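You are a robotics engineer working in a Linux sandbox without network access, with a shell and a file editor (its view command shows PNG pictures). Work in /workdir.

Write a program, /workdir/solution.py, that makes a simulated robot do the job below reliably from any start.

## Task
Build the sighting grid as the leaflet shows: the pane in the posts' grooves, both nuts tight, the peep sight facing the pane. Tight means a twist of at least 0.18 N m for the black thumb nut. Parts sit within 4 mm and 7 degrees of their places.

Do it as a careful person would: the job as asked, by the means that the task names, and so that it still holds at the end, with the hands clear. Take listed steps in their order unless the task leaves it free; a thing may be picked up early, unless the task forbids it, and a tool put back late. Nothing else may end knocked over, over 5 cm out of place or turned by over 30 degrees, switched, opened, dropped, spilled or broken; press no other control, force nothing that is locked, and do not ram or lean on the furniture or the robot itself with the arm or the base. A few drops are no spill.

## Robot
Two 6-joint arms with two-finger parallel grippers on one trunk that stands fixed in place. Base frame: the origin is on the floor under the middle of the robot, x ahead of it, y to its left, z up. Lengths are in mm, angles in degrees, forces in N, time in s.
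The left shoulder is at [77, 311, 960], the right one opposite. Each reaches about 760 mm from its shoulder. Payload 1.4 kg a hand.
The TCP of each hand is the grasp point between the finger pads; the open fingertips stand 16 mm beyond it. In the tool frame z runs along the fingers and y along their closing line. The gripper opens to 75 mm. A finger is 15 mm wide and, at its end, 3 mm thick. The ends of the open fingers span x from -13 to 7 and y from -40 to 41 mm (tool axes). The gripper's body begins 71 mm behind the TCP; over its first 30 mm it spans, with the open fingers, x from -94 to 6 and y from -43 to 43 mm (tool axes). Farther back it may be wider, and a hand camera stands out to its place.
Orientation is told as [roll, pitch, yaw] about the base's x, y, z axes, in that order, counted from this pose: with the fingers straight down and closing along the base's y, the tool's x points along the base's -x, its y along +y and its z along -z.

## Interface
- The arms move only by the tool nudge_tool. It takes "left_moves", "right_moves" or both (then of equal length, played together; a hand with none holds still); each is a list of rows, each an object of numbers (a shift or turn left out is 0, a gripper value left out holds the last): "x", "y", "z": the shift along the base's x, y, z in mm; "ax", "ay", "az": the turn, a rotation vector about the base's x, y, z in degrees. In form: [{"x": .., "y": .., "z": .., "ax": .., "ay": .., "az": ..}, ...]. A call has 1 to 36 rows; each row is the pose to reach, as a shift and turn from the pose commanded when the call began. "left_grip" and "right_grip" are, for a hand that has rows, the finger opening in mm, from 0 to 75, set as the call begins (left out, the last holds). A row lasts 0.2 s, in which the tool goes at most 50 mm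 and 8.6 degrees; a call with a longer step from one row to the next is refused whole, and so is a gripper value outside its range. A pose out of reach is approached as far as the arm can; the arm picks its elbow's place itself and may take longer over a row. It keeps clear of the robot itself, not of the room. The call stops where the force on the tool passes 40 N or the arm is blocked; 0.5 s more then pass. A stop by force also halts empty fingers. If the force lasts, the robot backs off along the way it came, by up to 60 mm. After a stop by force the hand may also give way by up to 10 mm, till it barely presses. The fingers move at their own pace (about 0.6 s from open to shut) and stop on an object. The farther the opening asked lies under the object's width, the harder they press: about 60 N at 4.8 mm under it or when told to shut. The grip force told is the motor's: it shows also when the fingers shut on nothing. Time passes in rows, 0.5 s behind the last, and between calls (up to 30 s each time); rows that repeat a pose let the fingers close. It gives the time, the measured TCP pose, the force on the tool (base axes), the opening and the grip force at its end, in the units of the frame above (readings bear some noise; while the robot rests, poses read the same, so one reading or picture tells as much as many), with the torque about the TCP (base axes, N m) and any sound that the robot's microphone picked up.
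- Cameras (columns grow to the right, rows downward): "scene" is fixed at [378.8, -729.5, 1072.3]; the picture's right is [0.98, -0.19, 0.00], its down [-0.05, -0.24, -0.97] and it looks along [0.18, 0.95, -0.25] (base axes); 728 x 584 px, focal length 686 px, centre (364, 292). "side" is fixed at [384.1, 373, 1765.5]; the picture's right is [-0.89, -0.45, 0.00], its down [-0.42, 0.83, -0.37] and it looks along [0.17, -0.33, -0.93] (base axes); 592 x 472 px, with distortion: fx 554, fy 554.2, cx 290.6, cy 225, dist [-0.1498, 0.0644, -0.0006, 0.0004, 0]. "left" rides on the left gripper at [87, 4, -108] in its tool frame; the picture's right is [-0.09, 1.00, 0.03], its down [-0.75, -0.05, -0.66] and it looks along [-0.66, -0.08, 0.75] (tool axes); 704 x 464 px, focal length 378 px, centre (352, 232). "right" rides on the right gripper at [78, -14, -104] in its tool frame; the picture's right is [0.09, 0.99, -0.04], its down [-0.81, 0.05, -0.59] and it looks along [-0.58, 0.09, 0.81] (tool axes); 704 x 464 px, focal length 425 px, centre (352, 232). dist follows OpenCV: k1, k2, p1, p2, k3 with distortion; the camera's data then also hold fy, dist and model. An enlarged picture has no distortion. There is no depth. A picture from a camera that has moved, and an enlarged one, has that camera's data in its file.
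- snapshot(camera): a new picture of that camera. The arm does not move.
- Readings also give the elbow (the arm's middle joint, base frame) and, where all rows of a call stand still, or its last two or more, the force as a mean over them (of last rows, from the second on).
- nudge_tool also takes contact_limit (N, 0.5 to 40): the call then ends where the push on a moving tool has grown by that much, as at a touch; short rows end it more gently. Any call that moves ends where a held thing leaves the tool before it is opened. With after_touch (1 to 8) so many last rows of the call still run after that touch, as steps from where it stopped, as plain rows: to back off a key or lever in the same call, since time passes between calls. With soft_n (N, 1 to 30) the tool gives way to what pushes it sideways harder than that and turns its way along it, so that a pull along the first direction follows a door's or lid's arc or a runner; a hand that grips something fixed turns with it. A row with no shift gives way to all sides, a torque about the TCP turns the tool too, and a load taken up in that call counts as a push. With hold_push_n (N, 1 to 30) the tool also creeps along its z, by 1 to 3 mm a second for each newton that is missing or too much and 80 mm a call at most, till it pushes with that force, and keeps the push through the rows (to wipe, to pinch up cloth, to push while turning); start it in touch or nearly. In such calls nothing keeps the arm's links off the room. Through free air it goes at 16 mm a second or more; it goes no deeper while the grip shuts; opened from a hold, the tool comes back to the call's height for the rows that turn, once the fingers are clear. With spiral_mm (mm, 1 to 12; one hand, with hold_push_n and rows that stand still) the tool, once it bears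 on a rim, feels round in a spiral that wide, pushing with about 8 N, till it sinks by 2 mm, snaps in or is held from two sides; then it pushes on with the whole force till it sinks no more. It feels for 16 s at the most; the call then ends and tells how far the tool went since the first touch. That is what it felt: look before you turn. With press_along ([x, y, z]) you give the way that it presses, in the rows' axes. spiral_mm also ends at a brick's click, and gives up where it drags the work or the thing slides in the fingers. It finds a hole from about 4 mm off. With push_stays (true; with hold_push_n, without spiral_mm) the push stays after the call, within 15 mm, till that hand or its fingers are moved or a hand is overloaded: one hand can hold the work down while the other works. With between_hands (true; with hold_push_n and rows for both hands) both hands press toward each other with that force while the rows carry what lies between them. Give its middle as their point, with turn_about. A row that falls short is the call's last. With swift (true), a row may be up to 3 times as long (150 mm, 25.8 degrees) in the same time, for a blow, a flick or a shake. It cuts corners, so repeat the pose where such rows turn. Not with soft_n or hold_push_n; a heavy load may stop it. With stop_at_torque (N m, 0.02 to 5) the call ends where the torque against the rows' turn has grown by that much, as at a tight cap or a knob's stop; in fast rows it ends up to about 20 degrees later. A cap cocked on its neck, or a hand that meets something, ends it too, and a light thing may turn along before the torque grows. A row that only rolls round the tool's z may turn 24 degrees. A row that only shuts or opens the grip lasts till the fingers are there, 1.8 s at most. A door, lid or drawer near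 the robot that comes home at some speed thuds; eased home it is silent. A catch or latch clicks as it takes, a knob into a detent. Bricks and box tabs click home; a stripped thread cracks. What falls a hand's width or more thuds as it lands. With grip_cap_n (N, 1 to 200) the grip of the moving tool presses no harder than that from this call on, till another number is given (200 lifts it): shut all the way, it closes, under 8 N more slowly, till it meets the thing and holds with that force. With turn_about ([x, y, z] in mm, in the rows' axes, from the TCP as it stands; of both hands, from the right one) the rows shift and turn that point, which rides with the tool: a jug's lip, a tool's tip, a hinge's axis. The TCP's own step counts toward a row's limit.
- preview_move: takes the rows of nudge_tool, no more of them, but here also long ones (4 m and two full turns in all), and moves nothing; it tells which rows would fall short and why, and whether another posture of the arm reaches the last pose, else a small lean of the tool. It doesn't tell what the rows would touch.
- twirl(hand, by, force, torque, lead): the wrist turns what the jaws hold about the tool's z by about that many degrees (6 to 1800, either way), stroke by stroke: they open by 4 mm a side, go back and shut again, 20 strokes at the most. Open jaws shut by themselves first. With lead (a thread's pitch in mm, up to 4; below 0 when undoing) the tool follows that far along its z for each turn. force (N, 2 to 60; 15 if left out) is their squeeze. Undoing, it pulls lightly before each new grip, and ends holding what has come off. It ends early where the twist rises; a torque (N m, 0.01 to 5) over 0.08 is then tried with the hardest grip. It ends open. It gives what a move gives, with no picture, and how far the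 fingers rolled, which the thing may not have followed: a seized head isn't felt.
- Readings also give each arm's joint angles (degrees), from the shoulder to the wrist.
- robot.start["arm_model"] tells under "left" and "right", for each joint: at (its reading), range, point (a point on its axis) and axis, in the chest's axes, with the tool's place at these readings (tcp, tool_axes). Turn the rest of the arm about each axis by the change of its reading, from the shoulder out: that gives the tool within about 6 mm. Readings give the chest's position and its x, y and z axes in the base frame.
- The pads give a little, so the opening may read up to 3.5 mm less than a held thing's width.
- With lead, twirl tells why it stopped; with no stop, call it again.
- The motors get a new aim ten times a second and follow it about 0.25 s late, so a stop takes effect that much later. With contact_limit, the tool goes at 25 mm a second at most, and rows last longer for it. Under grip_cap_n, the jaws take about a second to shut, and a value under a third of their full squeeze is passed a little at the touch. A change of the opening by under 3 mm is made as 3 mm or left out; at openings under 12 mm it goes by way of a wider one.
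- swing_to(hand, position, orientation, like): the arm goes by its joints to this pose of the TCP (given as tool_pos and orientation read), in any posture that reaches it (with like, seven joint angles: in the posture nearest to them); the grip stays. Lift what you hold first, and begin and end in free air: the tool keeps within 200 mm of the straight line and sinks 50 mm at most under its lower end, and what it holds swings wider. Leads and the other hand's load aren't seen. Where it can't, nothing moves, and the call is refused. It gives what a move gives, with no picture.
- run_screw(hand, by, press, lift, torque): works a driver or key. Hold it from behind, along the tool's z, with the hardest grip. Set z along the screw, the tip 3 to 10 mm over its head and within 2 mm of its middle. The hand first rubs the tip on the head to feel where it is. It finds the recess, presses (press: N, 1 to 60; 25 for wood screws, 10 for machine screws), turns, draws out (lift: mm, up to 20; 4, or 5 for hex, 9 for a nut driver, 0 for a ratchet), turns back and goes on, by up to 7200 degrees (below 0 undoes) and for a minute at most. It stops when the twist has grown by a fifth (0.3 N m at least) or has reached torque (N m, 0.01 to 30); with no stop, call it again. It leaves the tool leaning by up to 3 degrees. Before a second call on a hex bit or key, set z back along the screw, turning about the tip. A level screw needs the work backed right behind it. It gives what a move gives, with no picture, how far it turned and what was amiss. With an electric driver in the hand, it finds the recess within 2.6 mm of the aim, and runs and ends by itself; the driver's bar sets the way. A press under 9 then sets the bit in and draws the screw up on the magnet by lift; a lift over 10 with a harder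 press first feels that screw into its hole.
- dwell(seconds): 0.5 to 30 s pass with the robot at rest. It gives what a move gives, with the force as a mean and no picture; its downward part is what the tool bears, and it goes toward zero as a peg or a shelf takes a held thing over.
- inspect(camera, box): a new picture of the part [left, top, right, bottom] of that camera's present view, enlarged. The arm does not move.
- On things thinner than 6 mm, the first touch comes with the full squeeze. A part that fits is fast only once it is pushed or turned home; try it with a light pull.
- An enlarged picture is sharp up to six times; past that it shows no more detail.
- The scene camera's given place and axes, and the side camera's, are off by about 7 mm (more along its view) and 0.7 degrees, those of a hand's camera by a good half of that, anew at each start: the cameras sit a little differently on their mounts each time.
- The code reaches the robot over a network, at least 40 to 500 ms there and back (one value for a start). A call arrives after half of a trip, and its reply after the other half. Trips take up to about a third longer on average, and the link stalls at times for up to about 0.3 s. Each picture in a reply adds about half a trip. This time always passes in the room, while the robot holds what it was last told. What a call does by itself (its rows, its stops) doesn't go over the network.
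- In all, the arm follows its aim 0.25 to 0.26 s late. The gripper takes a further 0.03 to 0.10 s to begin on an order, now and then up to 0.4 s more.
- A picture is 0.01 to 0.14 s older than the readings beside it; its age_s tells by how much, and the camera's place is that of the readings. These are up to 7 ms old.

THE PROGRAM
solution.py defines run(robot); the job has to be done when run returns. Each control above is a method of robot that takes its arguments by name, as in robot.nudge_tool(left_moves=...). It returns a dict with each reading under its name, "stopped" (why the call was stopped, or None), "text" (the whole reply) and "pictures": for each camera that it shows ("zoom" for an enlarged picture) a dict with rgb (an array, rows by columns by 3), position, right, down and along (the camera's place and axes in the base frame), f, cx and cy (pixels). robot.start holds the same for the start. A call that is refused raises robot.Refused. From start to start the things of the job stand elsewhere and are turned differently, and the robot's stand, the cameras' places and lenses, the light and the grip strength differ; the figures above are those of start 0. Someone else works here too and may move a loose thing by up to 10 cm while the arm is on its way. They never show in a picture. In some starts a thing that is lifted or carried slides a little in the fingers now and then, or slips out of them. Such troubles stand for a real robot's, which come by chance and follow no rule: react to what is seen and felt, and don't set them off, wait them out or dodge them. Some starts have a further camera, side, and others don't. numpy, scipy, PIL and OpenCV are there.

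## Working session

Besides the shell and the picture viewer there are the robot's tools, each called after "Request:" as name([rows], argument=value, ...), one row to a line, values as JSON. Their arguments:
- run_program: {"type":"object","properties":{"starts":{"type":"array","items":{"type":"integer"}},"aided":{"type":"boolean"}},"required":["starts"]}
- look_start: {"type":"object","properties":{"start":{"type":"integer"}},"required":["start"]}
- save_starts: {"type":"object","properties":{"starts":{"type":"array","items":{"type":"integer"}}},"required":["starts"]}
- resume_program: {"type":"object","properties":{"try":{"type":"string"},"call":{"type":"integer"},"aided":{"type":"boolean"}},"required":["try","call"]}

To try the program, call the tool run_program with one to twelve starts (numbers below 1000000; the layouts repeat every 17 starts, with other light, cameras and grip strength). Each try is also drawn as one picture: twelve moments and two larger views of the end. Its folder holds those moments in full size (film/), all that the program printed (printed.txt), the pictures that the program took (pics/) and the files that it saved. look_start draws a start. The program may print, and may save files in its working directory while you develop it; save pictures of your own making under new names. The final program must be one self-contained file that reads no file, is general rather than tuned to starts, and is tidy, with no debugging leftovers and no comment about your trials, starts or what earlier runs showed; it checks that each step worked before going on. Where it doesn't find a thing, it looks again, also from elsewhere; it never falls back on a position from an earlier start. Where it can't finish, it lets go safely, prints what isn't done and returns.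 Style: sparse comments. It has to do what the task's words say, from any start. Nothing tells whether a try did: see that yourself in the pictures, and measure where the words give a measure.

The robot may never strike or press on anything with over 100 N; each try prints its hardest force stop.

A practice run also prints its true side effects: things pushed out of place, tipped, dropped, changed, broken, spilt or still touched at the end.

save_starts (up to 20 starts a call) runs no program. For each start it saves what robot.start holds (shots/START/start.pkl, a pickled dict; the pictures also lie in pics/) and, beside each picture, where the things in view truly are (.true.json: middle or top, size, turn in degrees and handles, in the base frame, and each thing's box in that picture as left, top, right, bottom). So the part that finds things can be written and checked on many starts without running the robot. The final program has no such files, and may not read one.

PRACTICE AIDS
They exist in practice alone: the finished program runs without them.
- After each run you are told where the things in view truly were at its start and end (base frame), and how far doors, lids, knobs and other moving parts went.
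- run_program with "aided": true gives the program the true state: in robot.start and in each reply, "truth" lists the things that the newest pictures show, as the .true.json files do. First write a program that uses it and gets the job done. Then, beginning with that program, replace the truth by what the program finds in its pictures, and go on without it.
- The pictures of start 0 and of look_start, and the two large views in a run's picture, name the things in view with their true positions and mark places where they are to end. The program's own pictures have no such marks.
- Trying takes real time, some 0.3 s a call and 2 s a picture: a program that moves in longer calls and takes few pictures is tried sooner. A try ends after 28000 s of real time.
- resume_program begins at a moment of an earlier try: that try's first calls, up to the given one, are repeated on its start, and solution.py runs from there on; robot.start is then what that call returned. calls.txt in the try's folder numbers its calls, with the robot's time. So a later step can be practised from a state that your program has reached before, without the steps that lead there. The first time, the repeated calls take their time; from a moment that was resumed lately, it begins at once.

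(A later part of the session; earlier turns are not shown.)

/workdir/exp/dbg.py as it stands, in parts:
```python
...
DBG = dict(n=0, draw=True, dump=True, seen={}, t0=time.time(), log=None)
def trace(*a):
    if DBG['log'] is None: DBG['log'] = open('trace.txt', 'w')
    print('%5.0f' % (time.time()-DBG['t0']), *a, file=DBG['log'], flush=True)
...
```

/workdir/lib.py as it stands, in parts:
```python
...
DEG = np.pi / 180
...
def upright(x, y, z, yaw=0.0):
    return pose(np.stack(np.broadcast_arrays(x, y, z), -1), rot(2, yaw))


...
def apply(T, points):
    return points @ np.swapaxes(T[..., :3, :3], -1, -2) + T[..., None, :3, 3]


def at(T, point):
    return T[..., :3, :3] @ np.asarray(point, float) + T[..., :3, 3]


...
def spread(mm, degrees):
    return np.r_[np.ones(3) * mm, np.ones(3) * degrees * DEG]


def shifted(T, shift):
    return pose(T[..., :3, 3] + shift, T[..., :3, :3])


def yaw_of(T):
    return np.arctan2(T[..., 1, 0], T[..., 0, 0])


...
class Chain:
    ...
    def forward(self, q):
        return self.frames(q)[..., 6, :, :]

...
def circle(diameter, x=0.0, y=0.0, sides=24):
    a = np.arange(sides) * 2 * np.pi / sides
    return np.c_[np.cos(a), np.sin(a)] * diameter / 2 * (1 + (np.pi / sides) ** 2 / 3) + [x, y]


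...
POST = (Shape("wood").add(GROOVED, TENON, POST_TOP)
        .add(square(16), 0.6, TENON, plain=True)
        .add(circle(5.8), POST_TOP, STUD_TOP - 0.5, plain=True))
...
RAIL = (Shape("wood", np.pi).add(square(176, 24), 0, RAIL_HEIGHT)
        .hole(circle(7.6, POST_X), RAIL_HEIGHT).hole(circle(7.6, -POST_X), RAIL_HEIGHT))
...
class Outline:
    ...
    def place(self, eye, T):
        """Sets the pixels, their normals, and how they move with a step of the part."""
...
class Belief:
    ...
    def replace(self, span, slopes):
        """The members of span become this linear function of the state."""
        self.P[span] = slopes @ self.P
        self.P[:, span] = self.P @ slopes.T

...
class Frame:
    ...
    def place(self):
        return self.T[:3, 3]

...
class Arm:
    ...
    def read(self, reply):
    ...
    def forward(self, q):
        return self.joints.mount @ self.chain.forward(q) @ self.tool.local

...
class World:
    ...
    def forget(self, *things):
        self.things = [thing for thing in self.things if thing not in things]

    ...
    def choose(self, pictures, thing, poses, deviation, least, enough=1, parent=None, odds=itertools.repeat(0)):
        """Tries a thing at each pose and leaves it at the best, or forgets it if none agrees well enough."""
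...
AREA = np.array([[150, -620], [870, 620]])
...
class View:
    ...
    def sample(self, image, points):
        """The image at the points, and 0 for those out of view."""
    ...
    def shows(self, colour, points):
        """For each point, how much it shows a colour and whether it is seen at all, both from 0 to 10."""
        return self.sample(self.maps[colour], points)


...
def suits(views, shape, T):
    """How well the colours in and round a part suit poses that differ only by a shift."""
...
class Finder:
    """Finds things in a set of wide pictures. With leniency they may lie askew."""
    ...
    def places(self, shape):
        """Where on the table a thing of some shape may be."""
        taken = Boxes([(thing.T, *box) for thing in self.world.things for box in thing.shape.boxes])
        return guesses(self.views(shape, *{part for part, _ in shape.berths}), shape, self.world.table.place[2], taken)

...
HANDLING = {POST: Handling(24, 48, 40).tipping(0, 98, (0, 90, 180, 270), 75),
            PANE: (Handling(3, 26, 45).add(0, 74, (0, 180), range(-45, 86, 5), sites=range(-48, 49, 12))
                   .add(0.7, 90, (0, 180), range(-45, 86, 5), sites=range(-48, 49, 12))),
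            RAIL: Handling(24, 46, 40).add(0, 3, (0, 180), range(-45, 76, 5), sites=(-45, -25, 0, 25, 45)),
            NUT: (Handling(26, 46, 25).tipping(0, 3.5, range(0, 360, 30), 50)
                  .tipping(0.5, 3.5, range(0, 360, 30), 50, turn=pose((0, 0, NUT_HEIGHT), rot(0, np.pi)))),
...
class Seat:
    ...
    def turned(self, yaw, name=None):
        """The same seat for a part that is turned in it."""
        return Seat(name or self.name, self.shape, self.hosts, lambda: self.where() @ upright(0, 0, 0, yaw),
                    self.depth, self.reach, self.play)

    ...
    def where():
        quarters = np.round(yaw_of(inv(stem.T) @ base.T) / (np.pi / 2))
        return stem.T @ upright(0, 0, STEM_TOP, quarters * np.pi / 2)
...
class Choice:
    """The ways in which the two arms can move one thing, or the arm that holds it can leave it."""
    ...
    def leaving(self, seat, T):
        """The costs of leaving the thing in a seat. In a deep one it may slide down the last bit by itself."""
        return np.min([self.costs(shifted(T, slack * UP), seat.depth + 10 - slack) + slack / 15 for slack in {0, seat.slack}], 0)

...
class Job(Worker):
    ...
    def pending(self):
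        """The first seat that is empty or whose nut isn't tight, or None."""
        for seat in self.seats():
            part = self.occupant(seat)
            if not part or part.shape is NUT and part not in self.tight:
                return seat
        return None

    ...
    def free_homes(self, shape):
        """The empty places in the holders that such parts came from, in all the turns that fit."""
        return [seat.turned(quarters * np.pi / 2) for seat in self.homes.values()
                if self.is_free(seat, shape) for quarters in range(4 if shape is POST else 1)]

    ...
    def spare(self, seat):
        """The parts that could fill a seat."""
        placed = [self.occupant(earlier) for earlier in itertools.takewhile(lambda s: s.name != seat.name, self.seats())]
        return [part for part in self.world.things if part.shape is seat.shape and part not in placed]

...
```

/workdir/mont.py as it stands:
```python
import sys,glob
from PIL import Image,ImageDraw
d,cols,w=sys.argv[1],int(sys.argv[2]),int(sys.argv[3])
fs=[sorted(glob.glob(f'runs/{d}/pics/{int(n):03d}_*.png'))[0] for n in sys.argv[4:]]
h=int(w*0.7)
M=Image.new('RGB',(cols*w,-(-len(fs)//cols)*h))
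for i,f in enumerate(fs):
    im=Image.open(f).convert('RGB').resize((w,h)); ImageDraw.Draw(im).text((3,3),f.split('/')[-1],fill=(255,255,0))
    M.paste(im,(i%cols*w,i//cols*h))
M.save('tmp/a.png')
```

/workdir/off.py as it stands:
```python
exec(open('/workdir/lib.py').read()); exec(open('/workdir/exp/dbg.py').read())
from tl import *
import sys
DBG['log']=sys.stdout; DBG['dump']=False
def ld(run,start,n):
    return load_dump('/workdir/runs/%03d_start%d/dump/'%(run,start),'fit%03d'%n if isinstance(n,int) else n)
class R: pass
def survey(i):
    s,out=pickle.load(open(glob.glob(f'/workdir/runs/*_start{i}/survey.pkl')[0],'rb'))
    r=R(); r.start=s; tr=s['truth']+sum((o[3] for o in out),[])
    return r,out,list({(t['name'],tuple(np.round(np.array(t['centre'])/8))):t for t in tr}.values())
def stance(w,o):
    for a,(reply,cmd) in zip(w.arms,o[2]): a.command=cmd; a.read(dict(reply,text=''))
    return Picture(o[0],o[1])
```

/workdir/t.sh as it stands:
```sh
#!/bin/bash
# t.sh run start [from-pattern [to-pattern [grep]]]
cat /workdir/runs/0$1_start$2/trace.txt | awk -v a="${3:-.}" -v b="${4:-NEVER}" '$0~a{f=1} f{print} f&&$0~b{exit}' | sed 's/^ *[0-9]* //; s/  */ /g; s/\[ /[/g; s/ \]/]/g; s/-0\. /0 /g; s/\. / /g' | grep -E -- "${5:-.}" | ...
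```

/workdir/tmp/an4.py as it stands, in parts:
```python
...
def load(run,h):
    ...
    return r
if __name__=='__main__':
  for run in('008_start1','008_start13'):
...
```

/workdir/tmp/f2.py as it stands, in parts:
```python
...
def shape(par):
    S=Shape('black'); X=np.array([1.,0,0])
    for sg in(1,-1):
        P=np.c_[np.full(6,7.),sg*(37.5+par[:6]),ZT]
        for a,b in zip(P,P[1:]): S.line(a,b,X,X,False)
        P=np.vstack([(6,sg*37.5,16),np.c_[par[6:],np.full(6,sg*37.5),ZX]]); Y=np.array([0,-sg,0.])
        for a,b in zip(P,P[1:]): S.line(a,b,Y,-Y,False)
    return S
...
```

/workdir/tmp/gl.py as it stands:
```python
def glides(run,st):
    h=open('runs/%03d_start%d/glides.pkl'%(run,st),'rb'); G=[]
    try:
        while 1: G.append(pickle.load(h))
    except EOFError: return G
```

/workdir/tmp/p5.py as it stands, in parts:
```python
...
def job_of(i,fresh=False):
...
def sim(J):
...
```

```bash
cd /workdir; ./t.sh 51 2023 . NEVER "STEP|=====|SETBACK|SURVEY|TOWED|RESULT|confirm rail" | head -60; echo; ./t.sh 51 2040 . NEVER "STEP|=====|SETBACK|SURVEY|TOWED|RESULT" | head -24; echo; ./t.sh 51 2057 . NEVER "STEP|=====|SETBACK|SURVEY|TOWED" | head -30; cat tmp/p5.py
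```

```text
SURVEY [] base 6/0 0 0 1 2 2 1 1 1 2 2 2
STEP 1 clock 48.9
===== rail on the table right 1.3 tilt 29 clock 48.9
RESULT rail [-2.19 1.18 0.2 0 0 0.16] [0 0.]
STEP 2 clock 117.3
===== tow base left [2.1 -47.24 21.68] [-164.86 -43.69 0.] [639.49 56.7 738.63] -96 [474.65 18.74 738.63] -89
TOWED [485.18 25.2 738.96] -88
STEP 3 clock 153.1
===== post in socket 1 right 0.7 tilt 64 clock 153.1
RESULT post [0.68 -0.21 0.91 -0.01 0.2 -0.32] [0.82 0.83]
STEP 4 clock 207.9
===== post turned wrongly in socket 2 right 3.6 tilt 69 clock 207.9
RESULT post [0.8 0.07 1.17 0.03 0.21 -0.19] [1.03 1.09]
STEP 5 clock 259.1
===== post in socket 2 right 0.8 tilt 54 clock 259.1
RESULT post [0.5 0.03 0.95 -0.07 0.18 0.54] [1.07 1.05]
STEP 6 clock 314.0
===== pane in the grooves left 2.7 tilt 59 clock 314.0
RESULT pane [-0.1 -0.19 0.28 0.42 0.27 0.7] [-0.02 0.95]
STEP 7 clock 385.8
===== rail on the posts right 3.4 tilt 50 clock 385.8
SETBACK the rail is not where it was
confirm rail 0.02
SURVEY ['rail'] base 4/0 0 2 2 2 1 2 1 2 4 2
SURVEY ['rail'] base 4/0 0 3 3 2 2 2 2 2 4 3
SURVEY ['rail'] base 3/0 0 2 2 2 1 2 2 2 3 2
STEP 8 clock 598.9
SETBACK the part that goes on the posts is not found within reach
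SURVEY ['rail'] base 4/0 0 2 2 2 1 2 1 2 3 2
SURVEY ['rail'] base 3/0 0 2 2 2 1 2 1 2 3 2
SURVEY ['rail'] base 4/0 0 3 3 2 1 2 2 2 4 3
STEP 9 clock 814.0
SETBACK the part that goes on the posts is not found within reach
SURVEY ['rail'] base 4/0 0 2 3 2 1 2 2 2 4 2
SURVEY ['rail'] base 4/0 0 2 2 2 1 2 1 2 3 2
SURVEY ['rail'] base 3/0 0 2 2 2 1 2 2 2 3 2
STEP 10 clock 1028.3
SETBACK the part that goes on the posts is not found within reach
SURVEY ['rail'] base 4/0 0 2 2 2 1 2 1 2 3 2
SURVEY ['rail'] base 3/0 0 2 2 2 1 2 2 2 3 2
SURVEY ['rail'] base 4/0 0 2 2 2 1 2 2 2 4 2
STEP 11 clock 1248.2
SETBACK the part that goes on the posts is not found within reach
SURVEY ['rail'] base 4/0 0 2 2 2 1 2 1 2 3 2
SURVEY ['rail'] base 3/0 0 2 2 2 1 2 1 2 3 2
SURVEY ['rail'] base 3/0 0 2 2 2 1 2 2 2 3 2
STEP 12 clock 1467.8
SETBACK the part that goes on the posts is not found within reach
SURVEY ['rail'] base 4/0 0 2 2 2 1 2 1 2 3 2
SURVEY ['rail'] base 4/0 0 2 2 2 1 2 2 2 3 2
SURVEY ['rail'] base 4/0 0 2 2 2 1 2 2 2 3 2
STEP 13 clock 1684.2
SETBACK the part that goes on the posts is not found within reach
SURVEY ['rail'] base 4/0 0 2 2 2 1 2 1 2 3 2
SURVEY ['rail'] base 3/0 0 2 2 2 1 2 2 2 3 2
SURVEY ['rail'] base 4/0 0 2 2 2 1 2 1 2 3 2

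SURVEY [] base 6/0 0 0 1 1 2 1 1 1 1 2 1
STEP 1 clock 54.5
===== rail on the table right 1.3 tilt 29 clock 54.5
RESULT rail [-2.74 0.21 -0.22 0 0 0.11] [0 0.]
STEP 2 clock 124.5
===== tow base left [2.11 -47.25 21.68] [-164.87 -43.69 0.] [640.02 57.41 736.53] -96 [475.16 19.42 736.53] -89
SETBACK the base isn't seen where it was drawn to
SURVEY [] base 5/0 1 2 3 3 2 3 1 2 2 1 0
STEP 3 clock 219.9
===== tow base left [-72.66 53.03 21.68] [-136.05 39.3 0.] [566.45 46.71 737.05] -90 [476.72 68.89 737.05] -58
TOWED [483.8 70.4 737.34] -53
STEP 4 clock 265.2
===== post in socket 1 right 0.4 tilt 69 clock 265.2
RESULT post [0.12 0.22 0.92 -0.07 0.21 -1.77] [1.03 1.01]
STEP 5 clock 333.3
SETBACK the part that goes in socket 2 is not found within reach
SURVEY [] base 5/0 2 2 3 2 3 4 2 2 3 1 0
STEP 6 clock 398.5
SETBACK the part that goes in socket 2 is not found within reach
SURVEY [] base 5/0 3 2 3 2 3 4 2 2 3 2 0
STEP 7 clock 463.6
SETBACK the part that goes in socket 2 is not found within reach
SURVEY [] base 5/0 3 2 3 2 3 4 2 2 3 2 0
STEP 8 clock 529.8

SURVEY [] base 8/0 0 1 1 1 1 1 2 1 1 1 1
STEP 1 clock 52.8
===== tow base left [-73.19 53.14 21.68] [-69.51 41.88 0.] [544.58 54.09 726.54] -95 [499.35 80.33 726.54] -77
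TOWED [500.5 75.92 727.05] -75
STEP 2 clock 115.6
===== post in socket 1 right 0.6 tilt 75 clock 115.6
STEP 3 clock 174.2
===== post in place 2 of the post holder right 3.5 tilt 60 clock 174.2
STEP 4 clock 228.0
===== post in socket 2 right 1.0 tilt 50 clock 228.0
STEP 5 clock 282.3
===== pane in the grooves left 0.9 tilt 50 clock 282.3
STEP 6 clock 350.2
===== rail on the posts left 1.0 tilt 45 clock 350.2
STEP 7 clock 415.4
===== nut on stud 1 left 0.6 tilt 49 clock 415.4
STEP 8 clock 475.4
===== screw left tilt 20 arc 150 clock 475.4
STEP 9 clock 743.2
===== nut on stud 2 left 0.8 tilt 49 clock 743.2
STEP 10 clock 798.1
===== screw left tilt 45 arc 95 clock 798.1
STEP 11 clock 1156.0
===== stem in the base left 0.5 tilt 35 clock 1156.0
STEP 12 clock 1205.4
===== peep sight on the stem left 1.0 tilt 29 clock 1205.4
SURVEY [] base 7/0 0 1 2 1 1 2 2 1 1 1 1
from off import *
DBG['draw']=False; DBG['log']=open('/dev/null','w')
def job_of(i,fresh=False):
    f='tmp/w/%d_'%i
    if fresh or not os.path.exists(f+'job'):
        r,out,tr=survey(i); J=Job(r); w=J.world; w.robot=None; DBG['truth']=tr
        for a in w.arms: a.robot=None; w.fit([a.view],*a.fingers.values())
        def tour(v):
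            pics=[]
            for o in out: p=stance(w,o); p.stances=w.stances; pics.append(p)
            return pics
        J.tour=tour; J.survey(); del J.tour; print(i,len(w.things),truth_check(w))
        DBG['dir']=f; DBG['robot']=None
        with open(f+'job','wb') as h: Dump(h).dump((w,J))
    return load_dump(f,'job')[1]
def sim(J):
    w=J.world; out=[]; J.tows=collections.Counter(); J.homes=getattr(J,"homes",{})
    def carry(m):
        Q=m.above(-m.seat.depth); T=Q@m.grip
        out.append('%s%s %.1f%s%d%s'%(m.thing.name[:4],'' if m.seat.hosts and 'wrong' not in m.seat.name and 'place' not in m.seat.name else '>',m.cost,m.arm.side[0],np.arctan2(-T[2,0],-T[2,2])/DEG+.5,'L' if m.lean[1,1]<1 else ''))
        m.arm.load=None; w.put(m.thing,Q,np.zeros(6),m.seat.holder); m.thing.seat=m.seat if m.seat.hosts else None
    def run(s): out.append('S%s%d/%d'%(s.arm.side[0],np.arccos(-s.grasps[0][2,2])/DEG+.5,len(s.grasps)*5))
    def tow(s): 
        out.append('%s%s%s%d'%(type(s).__name__,s.arm.side[0],s.poses[-1][:2,3].round(),yaw_of(s.poses[-1])/DEG)); w.put(s.thing,s.poses[-1],np.zeros(6))
        if type(s) is Raking:
            m,tr=s.means; out.append(str([int(yaw_of(x)/DEG) for x in tr[::6]])); T=m.above(0)@m.grip; out.append('(%.1f rail %s %d hand %s tilt %d)'%(m.cost,m.above(0)[:2,3].round(),yaw_of(m.above(0))/DEG,T[:2,3].round(),np.arctan2(-T[2,0],-T[2,2])/DEG))
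            m.thing.attach(m.arm.tool); m.thing.local=inv(m.grip); m.arm.load=m.thing
    J.carry=carry; Screwing.run=run; Towing.run=Raking.run=tow
    try:
        while J.pending() and len(out)<20: J.advance(J.pending())
    except Setback as e: out.append('***'+str(e))
    return ' '.join(out)
```

```bash
cd /workdir && grep -E "rail|base" runs/051_start2023/truth.txt | cut -c1-120; echo; grep -E "rail|base" runs/051_start2040/truth.txt | cut -c1-120; ./t.sh 51 2023 "SETBACK the rail" "STEP 8" "guess|SURVEY" | head -40; ls runs/051_start2023/pics | grep scene.png | tr '\n' ' '; cat v.sh
```

```text
2  grid frame base [639.0, 56.0, 755.0] -96.0 0
2  top rail [470.0, 10.0, 751.0] -90.0 0
108  top rail [469.0, 9.0, 765.0] -90.0 1
109  top rail [439.0, -408.0, 765.0] 91.0 1
112  top rail [438.0, -409.0, 751.0] 91.0 0
117  grid frame base [485.0, 24.0, 755.0] -88.0 0
197  top rail [459.0, -486.0, 751.0] 90.0 0

2  grid frame base [639.0, 56.0, 753.0] -96.0 0
2  top rail [470.0, 10.0, 749.0] -90.0 0
235  top rail [468.0, 9.0, 763.0] -90.0 1
236  top rail [435.0, -410.0, 764.0] 90.0 1
239  top rail [435.0, -411.0, 749.0] 90.0 0
244  grid frame base [567.0, 44.0, 753.0] -90.0 0
286  grid frame base [485.0, 68.0, 753.0] -53.0 0
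guess rail [535 25 881.] 0 -87 0.18
guess rail [81 -414 748.] 0 -178 0.02
guess rail [572 -414 748.] 0 28 0.06
guess rail [572 -418 748.] 0 32 0.12
guess rail [568 -418 748.] 0 28 0.05
guess rail [572 -418 748.] 0 32 0.1
guess rail [535 -527 748.] 0 112 0.1
guess rail [538 -526 748.] 0 113 0.11
guess rail [697 -342 748.] 0 104 -0.0
guess rail [702 -342 748.] 0 108 -0.01
guess rail [692 -289 748.] 0 80 0.01
guess rail [688 -289 748.] 0 84 0.0
guess rail [678 489 748.] 0 44 0.05
guess rail [678 489 748.] 0 40 0.04
guess rail [592 -462 748.] 0 28 -0.01
guess rail [579 -430 748.] 0 20 0.05
guess rail [668 498 748.] 0 48 0.02
guess rail [654 470 748.] 0 40 -0.04
guess rail [575 -421 748.] 0 27 0.07
guess rail [567 -421 748.] 0 27 0.08
guess rail [692 -342 748.] 0 100 -0.04
guess rail [692 -342 748.] 0 104 -0.05
SURVEY ['rail'] base 4/0 0 2 2 2 1 2 1 2 4 2
guess rail [536 26 880.] 4 -88 0.15
guess rail [81 -413 748.] 0 -178 0.0
guess rail [571 -418 749.] 4 26 0.26
guess rail [571 -418 749.] 10 25 0.3
guess rail [571 -416 751.] 4 27 0.22
guess rail [572 -418 750.] 6 26 0.25
guess rail [539 -520 753.] 3 117 0.27
guess rail [538 -510 749.] 4 106 0.06
guess rail [582 -438 748.] 0 4 0.04
guess rail [572 -421 749.] 8 22 0.21
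guess rail [562 -430 747.] 8 41 0.08
guess rail [561 -429 748.] 8 43 0.07
guess rail [692 -342 748.] 0 152 -0.04
guess rail [702 -346 748.] 0 108 -0.04
guess rail [663 473 751.] 2 46 -0.0
guess rail [659 470 748.] 0 44 -0.03
guess rail [692 -332 748.] 0 160 -0.05
000_scene.png 004_scene.png 328_scene.png 361_scene.png 391_scene.png 423_scene.png 452_scene.png 481_scene.png 512_scene.png 541_scene.png 570_scene.png 601_scene.png 630_scene.png 659_scene.png 690_scene.png 719_scene.png 748_scene.png 779_scene.png 807_scene.png 835_scene.png 865_scene.png 893_scene.png 921_scene.png #!/bin/bash
# v.sh run cols width pattern...
cd /workdir; rm -f tmp/a.png
python3 - "$@" <<'P'
import sys
from tl import *
r,c,w,*ps=sys.argv[1:]
fs=[f for p in ps for f in sorted(glob.glob(f'runs/{r}/'+(('fit%03d_*'%int(p)) if p.isdigit() else p)))]
mont(fs,'tmp/a.png',int(c),int(w)); print(len(fs),'pictures')
P
```

```bash
cd /workdir && ls runs/051_start2023/pics | grep png | awk -F_ '$1>=328 && $1<361' | tr '\n' ' '; python3 mont.py 051_start2023 4 380 $(ls runs/051_start2023/pics | grep -v left | grep png | awk -F_ '$1>=328 && $1<361 {print $1+0}')
```

```text
328_scene.png 329_side.png 332_left.png 334_left.png 336_left.png 338_left.png 340_left.png 343_left.png 346_right.png 348_right.png 350_right.png 352_right.png 354_right.png 357_right.png 
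```

View /workdir/tmp/a.png

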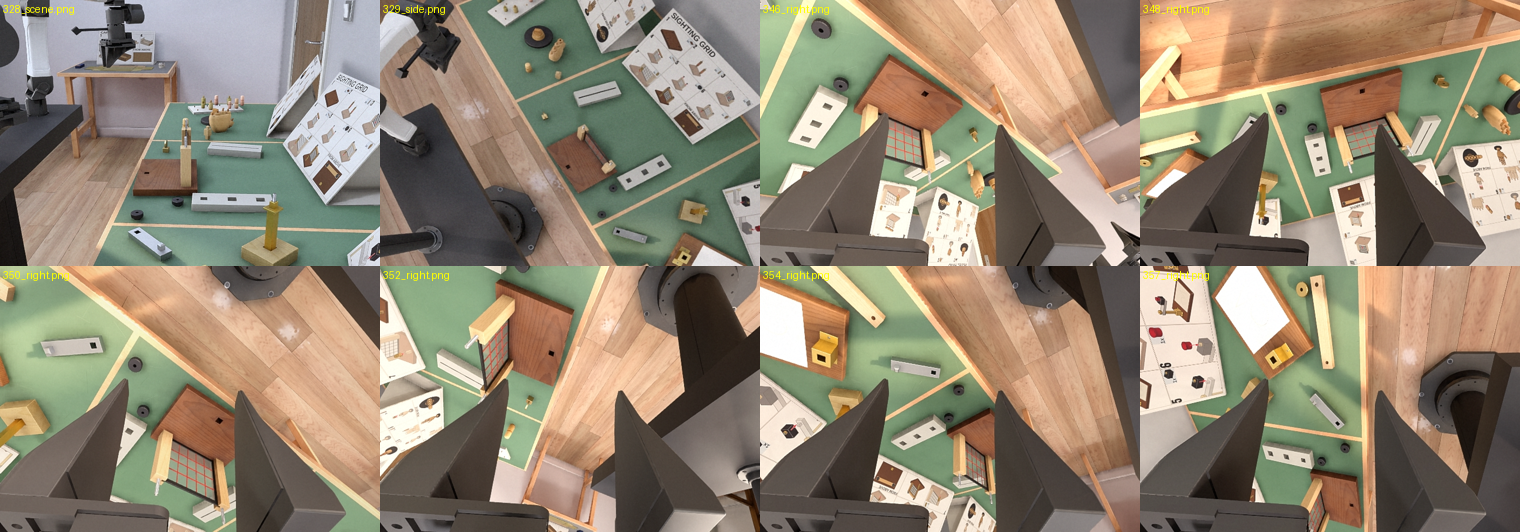

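```bash
cd /workdir && ./t.sh 51 2023 "SETBACK the rail" "guess rail" | tail -8; cat > tmp/q1.py <<'P'
from off import *
DBG['draw']=False
import re
L=open('runs/051_start2023/trace.txt').read().split('\n')
i=[k for k,l in enumerate(L) if 'SETBACK the rail' in l][0]
j=[k for k,l in enumerate(L) if 'guess rail' in l and k>i][1]
n=int(L[j-1].split()[2]); print(n)
w,pics,things=ld(51,2023,n)
rail=things[0]; w.forget(rail)
F=Finder(w,pics,0)
views=F.views(RAIL)
T=upright(459+2,-486+1,w.table.place[2],np.pi/2)
for v in views:
    s=v.shows('wood',apply(T,RAIL.core)); g=v.shows('green',apply(T,RAIL.core))
    if s[:,1].any(): print(v.picture.camera,s.mean(0),g.mean(0),np.median(v.sample(v.picture.rgb.copy(),apply(T,RAIL.core))[s[:,1]>0],0), 'table',np.median(v.picture.rgb[v.green>0],0))
print('suits',suits(views,RAIL,shifted(T,np.array([[0,0,0],[5,0,0],[-5,0,0],[0,5,0]]))))
print([(round(s,2),p[0][:2,3].round()) for s,p in F.places(RAIL)])
print(w.choose(pics,rail,[T],spread((5,5,0),(0,0,4)),0.36))
P
python3 tmp/q1.py 2>&1 | cut -c1-260 || true; PYTHONPATH=. python3 tmp/q1.py 2>&1 | cut -c1-400
```

```text
confirm pane holder 0.78
confirm post holder 0.75
confirm post 0.65
confirm post 0.68
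confirm pane 0.5
confirm rail 0.02
 fit 219 rail sc:59/0.19 si:67/0.07 le:65/0.12 le:62/0.08 le:22/0.20 le:125/0.15 le:26/0.30 ri:63/0.16 ri:58/0.15 ri:13/0.23 ri:83/0.11 ri:31/0.34 [0.
guess rail [535 25 881.] 0 -87 0.18
220
left [3.53 5.31] [0.   5.31] [231. 214. 173.] table [ 95. 125. 100.]
left [1.5  3.75] [0.   3.75] [246. 250. 225.] table [121. 155. 126.]
left [ 4.22 10.  ] [ 0.28 10.  ] [251.  253.5 224.5] table [129. 164. 133.]
right [4.62 8.75] [0.   8.75] [255.  254.5 206. ] table [118. 147. 112.]
right [0.25 0.62] [0.   0.62] [248.  220.5 176. ] table [139. 166. 130.]
right [2.66 6.56] [0.   6.56] [255. 243. 196.] table [123. 149. 114.]
right [ 4.44 10.  ] [ 0. 10.] [253.5 239.  188.5] table [117. 144. 108.]
suits [0.34 0.   0.39 0.33]
[(np.float64(0.68), array([ 572., -414.])), (np.float64(0.63), array([ 568., -418.])), (np.float64(0.59), array([ 534., -514.])), (np.float64(0.57), array([ 697., -342.])), (np.float64(0.56), array([ 692., -289.])), (np.float64(0.55), array([678., 489.])), (np
   10   fit 1 rail le:59/0.76 le:31/0.76 le:61/0.57 ri:78/0.70 ri:59/0.76 ri:91/0.44 ri:117/0.74 [-3.7 -2.9  0.1  0.  -0.   0.2]
   10 guess rail [ 457. -488.  749.] 0 90 0.72
True
Traceback (most recent call last):
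  File "/workdir/tmp/q1.py", line 1, in <module>
    from off import *
  File "/workdir/off.py", line 1, in <module>
    exec(open('/workdir/lib.py').read()); exec(open('/workdir/exp/dbg.py').read())
    ~~~~^^^^^^^^^^^^^^^^^^^^^^^^^^^^^^^^
  File "<string>", line 10, in <module>
ModuleNotFoundError: No module named 'cv2'
```

```bash
cd /workdir && cat > tmp/q2.py <<'P'
from off import *
DBG['draw']=False
def cl(w,name):
    c=w.clutter; h=(c.gap<0).sum(2)*8
    im=np.dstack([np.clip(h*2,0,255),np.clip(c.room*2,0,160),np.zeros_like(h)]).astype(np.uint8)
    im=cv2.resize(im,None,fx=5,fy=5,interpolation=0)
    for t in w.things:
        for p in apply(t.T,t.shape.sketch): 
            u=(p[:2]-AREA[0])/8*5+2; cv2.circle(im,(int(u[1]),int(u[0])),1,(120,120,255),-1)
    return im[::-1,::-1]
ims=[]
for run,st,n in ((51,2040,'step2'),(51,2040,'step3'),(51,2040,'step6'),(51,2023,'step7')):
    w,J=ld(run,st,n); rail=J.parts[3]
    print(st,n,rail.place,Choice(w,rail).taking.min(1),[Choice(w,p).taking.min(1) for p in J.parts[:3]])
    ims.append(cl(w,n))
from PIL import Image
Image.fromarray(np.vstack([np.hstack(ims[:2]),np.hstack(ims[2:])])).save('tmp/a.png')
P
python3 tmp/q2.py 2>&1 | cut -c1-260
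```

```text
2040 step2 [ 435.28 -411.18  736.95] [ inf 0.41] [array([inf, inf]), array([2.58, 0.18]), array([0.16,  inf])]
2040 step3 [ 434.61 -410.59  737.25] [inf 0.4] [array([inf, inf]), array([2.57, 0.18]), array([0.16,  inf])]
2040 step6 [ 433.53 -409.12  737.17] [ inf 0.43] [array([ inf, 0.24]), array([0.09, 0.17]), array([0.16,  inf])]
2023 step7 [ 435.65 -409.82  740.61] [ inf 0.41] [array([ inf, 0.65]), array([0.43,  inf]), array([1.48,  inf])]
```

View /workdir/tmp/a.png

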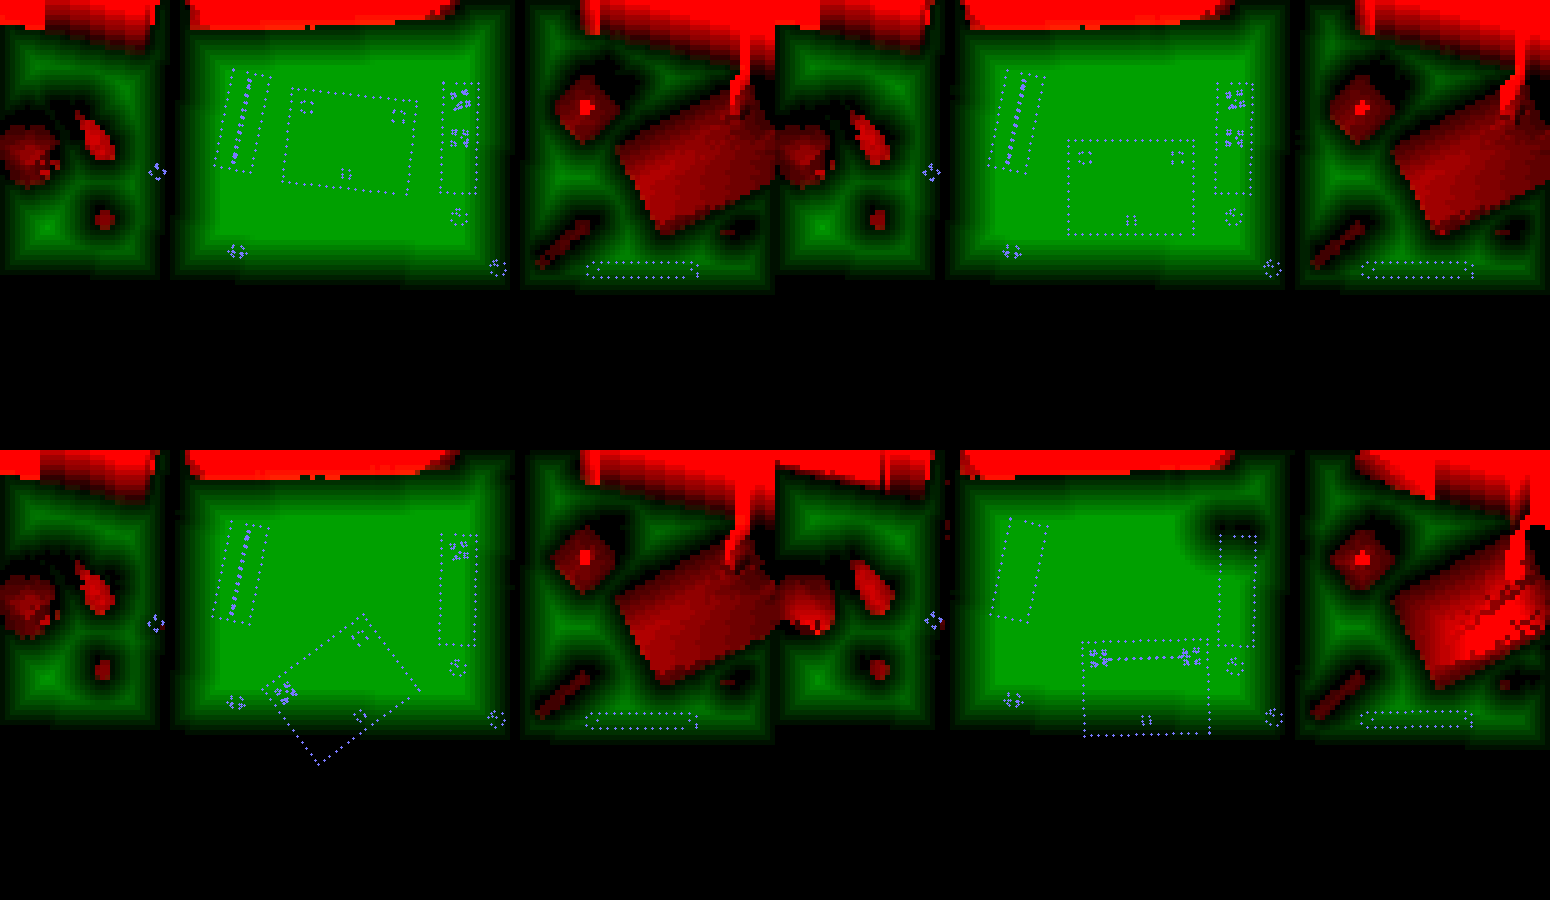

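```bash
cd /workdir && cat > tmp/q3.py <<'P'
from off import *
DBG['draw']=False
w,J=ld(51,2040,'step5')
seat=J.pending(); print(seat.name,seat.where()[:3,3],yaw_of(seat.where())/DEG,[p.place for p in J.spare(seat)])
p=J.spare(seat)[0]; c=Choice(w,p); how=HANDLING[POST]
def desc(T): return '(az %d tilt %d)'%(np.arctan2(T[1,1],T[0,1])/DEG-90,np.arctan2(-T[2,0],-T[2,2])/DEG+.5)
print([ (desc(p.T@g),round(t,1)) for g,t in zip(c.grasps,c.taking[1]) if t<9])
for k in range(4):
    s=seat.turned(k*np.pi/2); L=c.leaving(s,s.where()); print(k,L.min(1),(L+c.taking).min(1))
print(list(J.homes), [(s.name,(c.leaving(s,s.where())+c.taking).min(1)) for s in J.free_homes(POST)])
s=seat; L=c.leaving(s,s.where()); print([(desc(s.where()@g),round(t,1)) for g,t in zip(c.grasps,L[1]) if t<19])
P
python3 tmp/q3.py 2>&1 | sed 's/np.float64//g' | cut -c1-900
```

```text
in socket 2 [565.87  40.69 742.56] 126.65000860566646 [array([ 704.78, -118.42,  741.11])]
[('(az 11 tilt 55)', (0.5)), ('(az 11 tilt 60)', (0.3)), ('(az 11 tilt 65)', (0.3)), ('(az 11 tilt 70)', (0.2)), ('(az 11 tilt 75)', (0.2)), ('(az 11 tilt 52)', (2.4)), ('(az 11 tilt 60)', (1.8)), ('(az 11 tilt 67)', (1.7)), ('(az 11 tilt 75)', (1.7))]
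0 [1.74 0.16] [inf inf]
1 [1.74 0.16] [ inf 0.41]
2 [1.74 0.16] [inf inf]
3 [1.74 0.16] [inf inf]
['in place 2 of the post holder'] [('in place 2 of the post holder', array([inf, inf])), ('in place 2 of the post holder', array([inf, inf])), ('in place 2 of the post holder', array([inf, inf])), ('in place 2 of the post holder', array([ inf, 0.46]))]
[('(az 36 tilt 40)', (0.9)), ('(az 36 tilt 45)', (0.5)), ('(az 36 tilt 50)', (0.3)), ('(az 36 tilt 55)', (0.3)), ('(az 36 tilt 60)', (0.2)), ('(az 36 tilt 65)', (0.2)), ('(az 36 tilt 70)', (0.2)), ('(az 36 tilt 75)', (0.2)), ('(az 36 tilt 37)', (1.6)), ('(az 36 tilt 45)', (0.5)), ('(az 36 tilt 52)', (0.3)), ('(az 36 tilt 60)', (0.2)), ('(az 36 tilt 67)', (0.2)), ('(az 36 tilt 75)', (0.2))]
```

```bash
cd /workdir && nproc && free -g | head -2 && ls runs/*/survey.pkl | tr '\n' ' ' && ls tmp/w | grep job | tr '\n' ' ' && python3 - <<'P'
import glob,json,collections
rows=collections.defaultdict(list)
for d in glob.glob('shots/*'):
    s=int(d.split('/')[1]); b=None
    for f in glob.glob(d+'/pics/*.true.json'):
        j=json.load(open(f)); j=j if isinstance(j,list) else j.get('things',j)
        for t in j:
            if t['name']=='grid frame base': b=(int(t['centre'][0]),int(t['centre'][1]),int(t['yaw']))
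    rows[s%17].append((s,b))
for k in sorted(rows): print(k,' '.join('%d:%s'%(s,str(b).replace(' ','')) for s,b in sorted(rows[k])))
P
```

```text
2
               total        used        free      shared  buff/cache   available
Mem:               3           0           3           0           0           3
runs/030_start0/survey.pkl runs/030_start1/survey.pkl runs/030_start10/survey.pkl runs/030_start11/survey.pkl runs/030_start2/survey.pkl runs/030_start3/survey.pkl runs/030_start4/survey.pkl runs/030_start5/survey.pkl runs/030_start6/survey.pkl runs/030_start7/survey.pkl runs/030_start8/survey.pkl runs/030_start9/survey.pkl runs/031_start12/survey.pkl runs/031_start13/survey.pkl runs/031_start14/survey.pkl runs/031_start15/survey.pkl runs/031_start16/survey.pkl 0_job 10_job 11_job 12_job 13_job 14_job 15_job 16_job 1_job 2_job 3_job 4_job 5_job 6_job 7_job 8_job 9_job 0 0:(639,56,-96) 17:(639,56,-96) 34:(644,-64,-141) 51:(539,59,-96) 68:(639,56,-96) 85:(539,59,-96) 102:(639,56,-96) 170000:(639,56,-96) 170017:(539,59,-96) 170034:(539,59,-96) 170051:(639,56,-96)
1 1:(432,0,-97) 18:(432,0,-97) 35:(432,0,-97) 170001:(432,0,-97)
2 2:(411,34,-90) 19:(411,34,-90) 36:(411,34,-90) 170002:(411,34,-90)
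3 3:(370,143,-89) 20:(370,143,-89) 37:(370,143,-89) 170003:(370,143,-89)
4 4:(542,-91,-104) 21:(542,-91,-104) 38:(542,-91,-104) 170004:(542,-91,-104)
5 5:(484,-19,84) 22:(484,-19,84) 39:(484,-19,84) 170005:(484,-19,84)
6 6:(551,4,-106) 23:(551,4,-106) 40:(551,4,-106) 170006:(551,4,-106)
7 7:(396,36,-88) 24:(396,36,-88) 41:(396,36,-88) 170007:(396,36,-88)
8 8:(435,157,-69) 25:(435,157,-69) 42:(435,157,-69) 170008:(435,157,-69)
9 9:(476,-81,-106) 26:(476,-81,-106) 43:(476,-81,-106) 170009:(476,-81,-106)
10 10:(457,-3,-95) 27:(457,-3,-95) 44:(457,-3,-95) 170010:(457,-3,-95)
11 11:(493,-19,-77) 28:(493,-19,-77) 45:(493,-19,-77) 170011:(493,-19,-77)
12 12:(403,-57,-91) 29:(403,-57,-91) 46:(403,-57,-91) 170012:(403,-57,-91)
13 13:(480,27,-92) 30:(480,27,-92) 47:(480,27,-92) 170013:(480,27,-92)
14 14:(455,-41,-84) 31:(455,-41,-84) 48:(455,-41,-84) 170014:(455,-41,-84)
15 15:(489,113,-73) 32:(489,113,-73) 49:(489,113,-73) 170015:(489,113,-73)
16 16:(426,-97,72) 33:(426,-97,72) 50:(426,-97,72) 170016:(426,-97,72)
```

```bash
cd /workdir && ./t.sh 51 2040 "tow base" "SETBACK" | head -30; ./t.sh 51 2023 "tow base" "TOWED"; python3 - <<'P'
from off import *
for st in (2040,2023):
    w,J=ld(51,st,'step2'); a=w.arms[0]
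    h=open(f'runs/051_start{st}/glides.pkl','rb'); G=[]
    try:
        while 1: G.append(pickle.load(h))
    except EOFError: pass
    k=[i for i,g in enumerate(G) if g[4]==4][0]
    for g in G[k-1:k+3]:
        print(st,g[0],g[4],*(at(a.forward(q),(0,0,16)).round(1) for q in (g[1],g[2][-1],g[3])),((g[3]-g[2][-1])/DEG).round(1))
    T=a.forward(G[k][2][-1]); print(T[:3,:3].round(2), (G[k][2][-1]/DEG).round(),(G[k+1][2][-1]/DEG).round(), J.base.place)
P
```

```text
===== tow base left [2.11 -47.25 21.68] [-164.87 -43.69 0.] [640.02 57.41 736.53] -96 [475.16 19.42 736.53] -89
 fit 241 all left base 0.67 lder 0.38 lder 0.57 post 0.46 post 0.65 nut 0.63
 fit 242 inger le:86/0.05 le:90/0.08 [0 0 0 0 0 0.]
 fit 243 base le:337/0.68 [0 0.1 0 0 0 0.]
 fit 244 base le:371/0.42 [0 0.1 0 0 0 0.]
at grasp [-1.73 -0.03 0.29 -0.07 -0.07 0.06]
 fit 245 base le:330/0.00 sc:219/0.04 si:123/0.00 [0 0 0 0 0 0.]
guess base [464 24 748.] 0 -89 0.04
 fit 246 base le:327/0.01 sc:220/0.05 si:124/0.01 [0 0 0 0 0 0.]
guess base [464 18 748.] 0 -97 0.04
 fit 247 base le:310/0.01 sc:209/0.00 si:124/0.00 [0 0 0 0 0 0.]
guess base [463 31 748.] 0 -81 0.06
 fit 248 base le:336/0.01 sc:221/0.03 si:133/0.00 [0 0 0 0 0 0.]
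guess base [463 11 748.] 0 -105 0.03
 fit 249 base le:309/0.01 sc:183/0.00 si:120/0.00 [0 0 0 0 0 0.]
guess base [461 37 748.] 0 -73 0.05
SETBACK the base isn't seen where it was drawn to
===== tow base left [2.1 -47.24 21.68] [-164.86 -43.69 0.] [639.49 56.7 738.63] -96 [474.65 18.74 738.63] -89
 fit 114 all left base 0.59 lder 0.60 lder 0.43 post 0.61 post 0.69 nut 0.59
 fit 115 inger le:89/0.06 le:89/0.11 [0 0 0 0 0 0.]
 fit 116 base le:333/0.65 [0 0.2 0.1 0 0 0.]
 fit 117 base le:368/0.41 [0.1 0.1 -0.2 0 0 -0.]
at grasp [0.16 0.16 -0.58 -0.38 0.4 0.02]
 fit 118 base le:290/0.76 sc:203/0.59 si:126/0.88 [2.9 2.6 0.2 0 0 0.6]
guess base [485 25 750.] 0 -88 0.75
TOWED [485.18 25.2 738.96] -88
2040 left 12.0 [581.5  65.8 785.8] [592.   60.5 768.7] [590.   61.6 766.8] [ 0.  -0.2  0.8 -0.5  0.   0. ]
2040 left 4 [591.1  61.1 766.9] [592.4  60.3 758.9] [591.2  62.3 758.9] [ 0.1 -0.2  0.1  0.5 -0.1 -0. ]
2040 left 6 [591.2  62.3 758.9] [427.6  16.6 759. ] [416.1  21.2 746.3] [-0.2  0.9  0.7  1.   0.6 -0.4]
2040 left 6 [416.1  21.2 746.3] [416.1  21.2 761.3] [416.7  20.5 760.7] [-0.   0.2 -0.2 -0.1  0.   0. ]
[[-0.64  0.5   0.58]
 [ 0.37  0.87 -0.33]
 [-0.67 -0.   -0.74]] [-23.  57.  78.   5.   5.   5.] [-39.  37. 118. -15.  -5.  -7.] [640.02  57.41 736.53]
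2023 left 12.0 [582.1  66.5 787.5] [592.2  60.1 770.6] [590.8  62.9 768.8] [ 0.2 -0.2  0.7 -0.3  0.1  0. ]
2023 left 4 [593.4  59.5 769.1] [593.   60.  760.4] [590.9  61.4 759.9] [ 0.1 -0.2  0.1  0.6  0.3  0.1]
2023 left 6 [590.9  61.4 759.9] [428.1  16.3 760.2] [435.7  19.6 763.9] [ 0.5 -0.1  0.1 -1.1 -1.   0.1]
2023 left 6 [435.7  19.6 763.9] [435.7  19.6 778.9] [436.4  18.8 780.3] [-0.  -0.1 -0.1  0.1 -0.   0. ]
[[-0.64  0.5   0.58]
 [ 0.37  0.87 -0.33]
 [-0.67  0.   -0.74]] [-23.  57.  77.   4.   5.   5.] [-39.  37. 117. -15.  -6.  -7.] [639.49  56.7  738.63]
```

```bash
cd /workdir && cat > tmp/mc.py <<'P'
exec(open('tmp/p5.py').read())
def scene(i,seed):
    J=job_of(i); w=J.world; rng=np.random.default_rng(seed*17+i)
    far=max(0,(650-w.things[0].place[0])//8)
    dx,dy=int(rng.integers(0,min(far,12)+1)),int(rng.integers(-9,10))
    w.table.local=shifted(w.table.local,np.array([dx*8.,dy*8.,0])); c=w.clutter
    c.room=ndimage.shift(c.room,(dx,dy),order=0,cval=0); c.gap=ndimage.shift(c.gap,(dx,dy,0),order=0,mode='nearest')
    for p in J.parts[:2]: p.local=p.local@upright(0,0,0,rng.integers(4)*np.pi/2)
    put=w.put
    def noisy(t,T,dev,parent=None):
        if t is J.base: T=T@upright(*rng.normal(size=2)*5,0,rng.normal()*3*DEG)
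        put(t,T,dev,parent)
    w.put=noisy
    return J
if __name__=='__main__':
    for seed in map(int,sys.argv[1].split(',')):
        for i in (map(int,sys.argv[2].split(',')) if len(sys.argv)>2 else range(17)):
            J=scene(i,seed); b=J.base.place[:2].round(); t=time.time()
            print(i,seed,b,sim(J).replace('the part that goes ','').replace(' is not found within reach',''),'%ds'%(time.time()-t),flush=True)
P
export OMP_NUM_THREADS=1 OPENBLAS_NUM_THREADS=1; (timeout 560 python3 tmp/mc.py 1,2,3 > tmp/mc_a.txt 2>&1 &  timeout 560 python3 tmp/mc.py 4,5,6 > tmp/mc_b.txt 2>&1; wait); cat tmp/mc_a.txt tmp/mc_b.txt | wc -l;  cat tmp/mc_a.txt tmp/mc_b.txt | grep -v "peep [0-9]" | cut -c1-260
```

```text
87
4 1 [564. -49.] rail> 1.0r45 rail> 1.0r40 rail> 1.0r40 rail> 1.0r40 rail> 1.0r40 rail> 1.0r40 rail> 1.0r40 rail> 1.0r40 rail> 1.0r40 rail> 1.0r40 rail> 1.0r40 rail> 1.0r40 rail> 1.0r40 rail> 1.0r40 rail> 1.0r40 rail> 1.0r40 rail> 1.0r40 rail> 1.0r40 rail> 1.0r
5 1 [567. -44.] post 1.0l60 post 0.4l45 pane 1.1r50 rail 1.1r40 nut 0.5r50 Sr35/150 nut 0.7r50 Sl50/120 ***in the base 7s
9 1 [557. -83.] BaseTowingr[504. -80.]-124 post 0.3l70 post 0.8r60 pane 0.6r40 rail 0.7r45 nut 0.7r45 Sr40/80 nut 0.5r45 Sr10/215 ***in the base 10s
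5 2 [583. -20.] post 0.8l55 post 0.7l55 pane 1.7r50 rail 1.3r45 nut 0.5r50 Sr40/135 nut 0.8r50 Sl55/125 ***in the base 7s
11 2 [592. -11.] BaseTowingr[466.  13.]-111 post 1.0l40 post 0.3l60 pane 1.9r60 rail 4.8r40L nut 0.8r50 Sl50/125 ***on stud 2 11s
5 4 [567. -20.] post 1.9l65 post 0.3l55 pane 1.2r50 rail 1.1r45 nut 0.5r50 Sr40/145 nut 0.7r50 Sl45/125 ***in the base 7s
13 5 [509.  94.] nut> 1.2l40 post 0.7l30 post 0.3l55 pane 3.7r65 ***on the posts 11s
4 6 [596. -17.] rail> 1.0r45 rail> 1.1r45 rail> 1.1r45 rail> 1.1r45 rail> 1.1r45 rail> 1.1r45 rail> 1.1r45 rail> 1.1r45 rail> 1.1r45 rail> 1.1r45 rail> 1.1r45 rail> 1.1r45 rail> 1.1r45 rail> 1.1r45 rail> 1.1r45 rail> 1.1r45 rail> 1.1r45 rail> 1.1r45 rail> 1.1r
```

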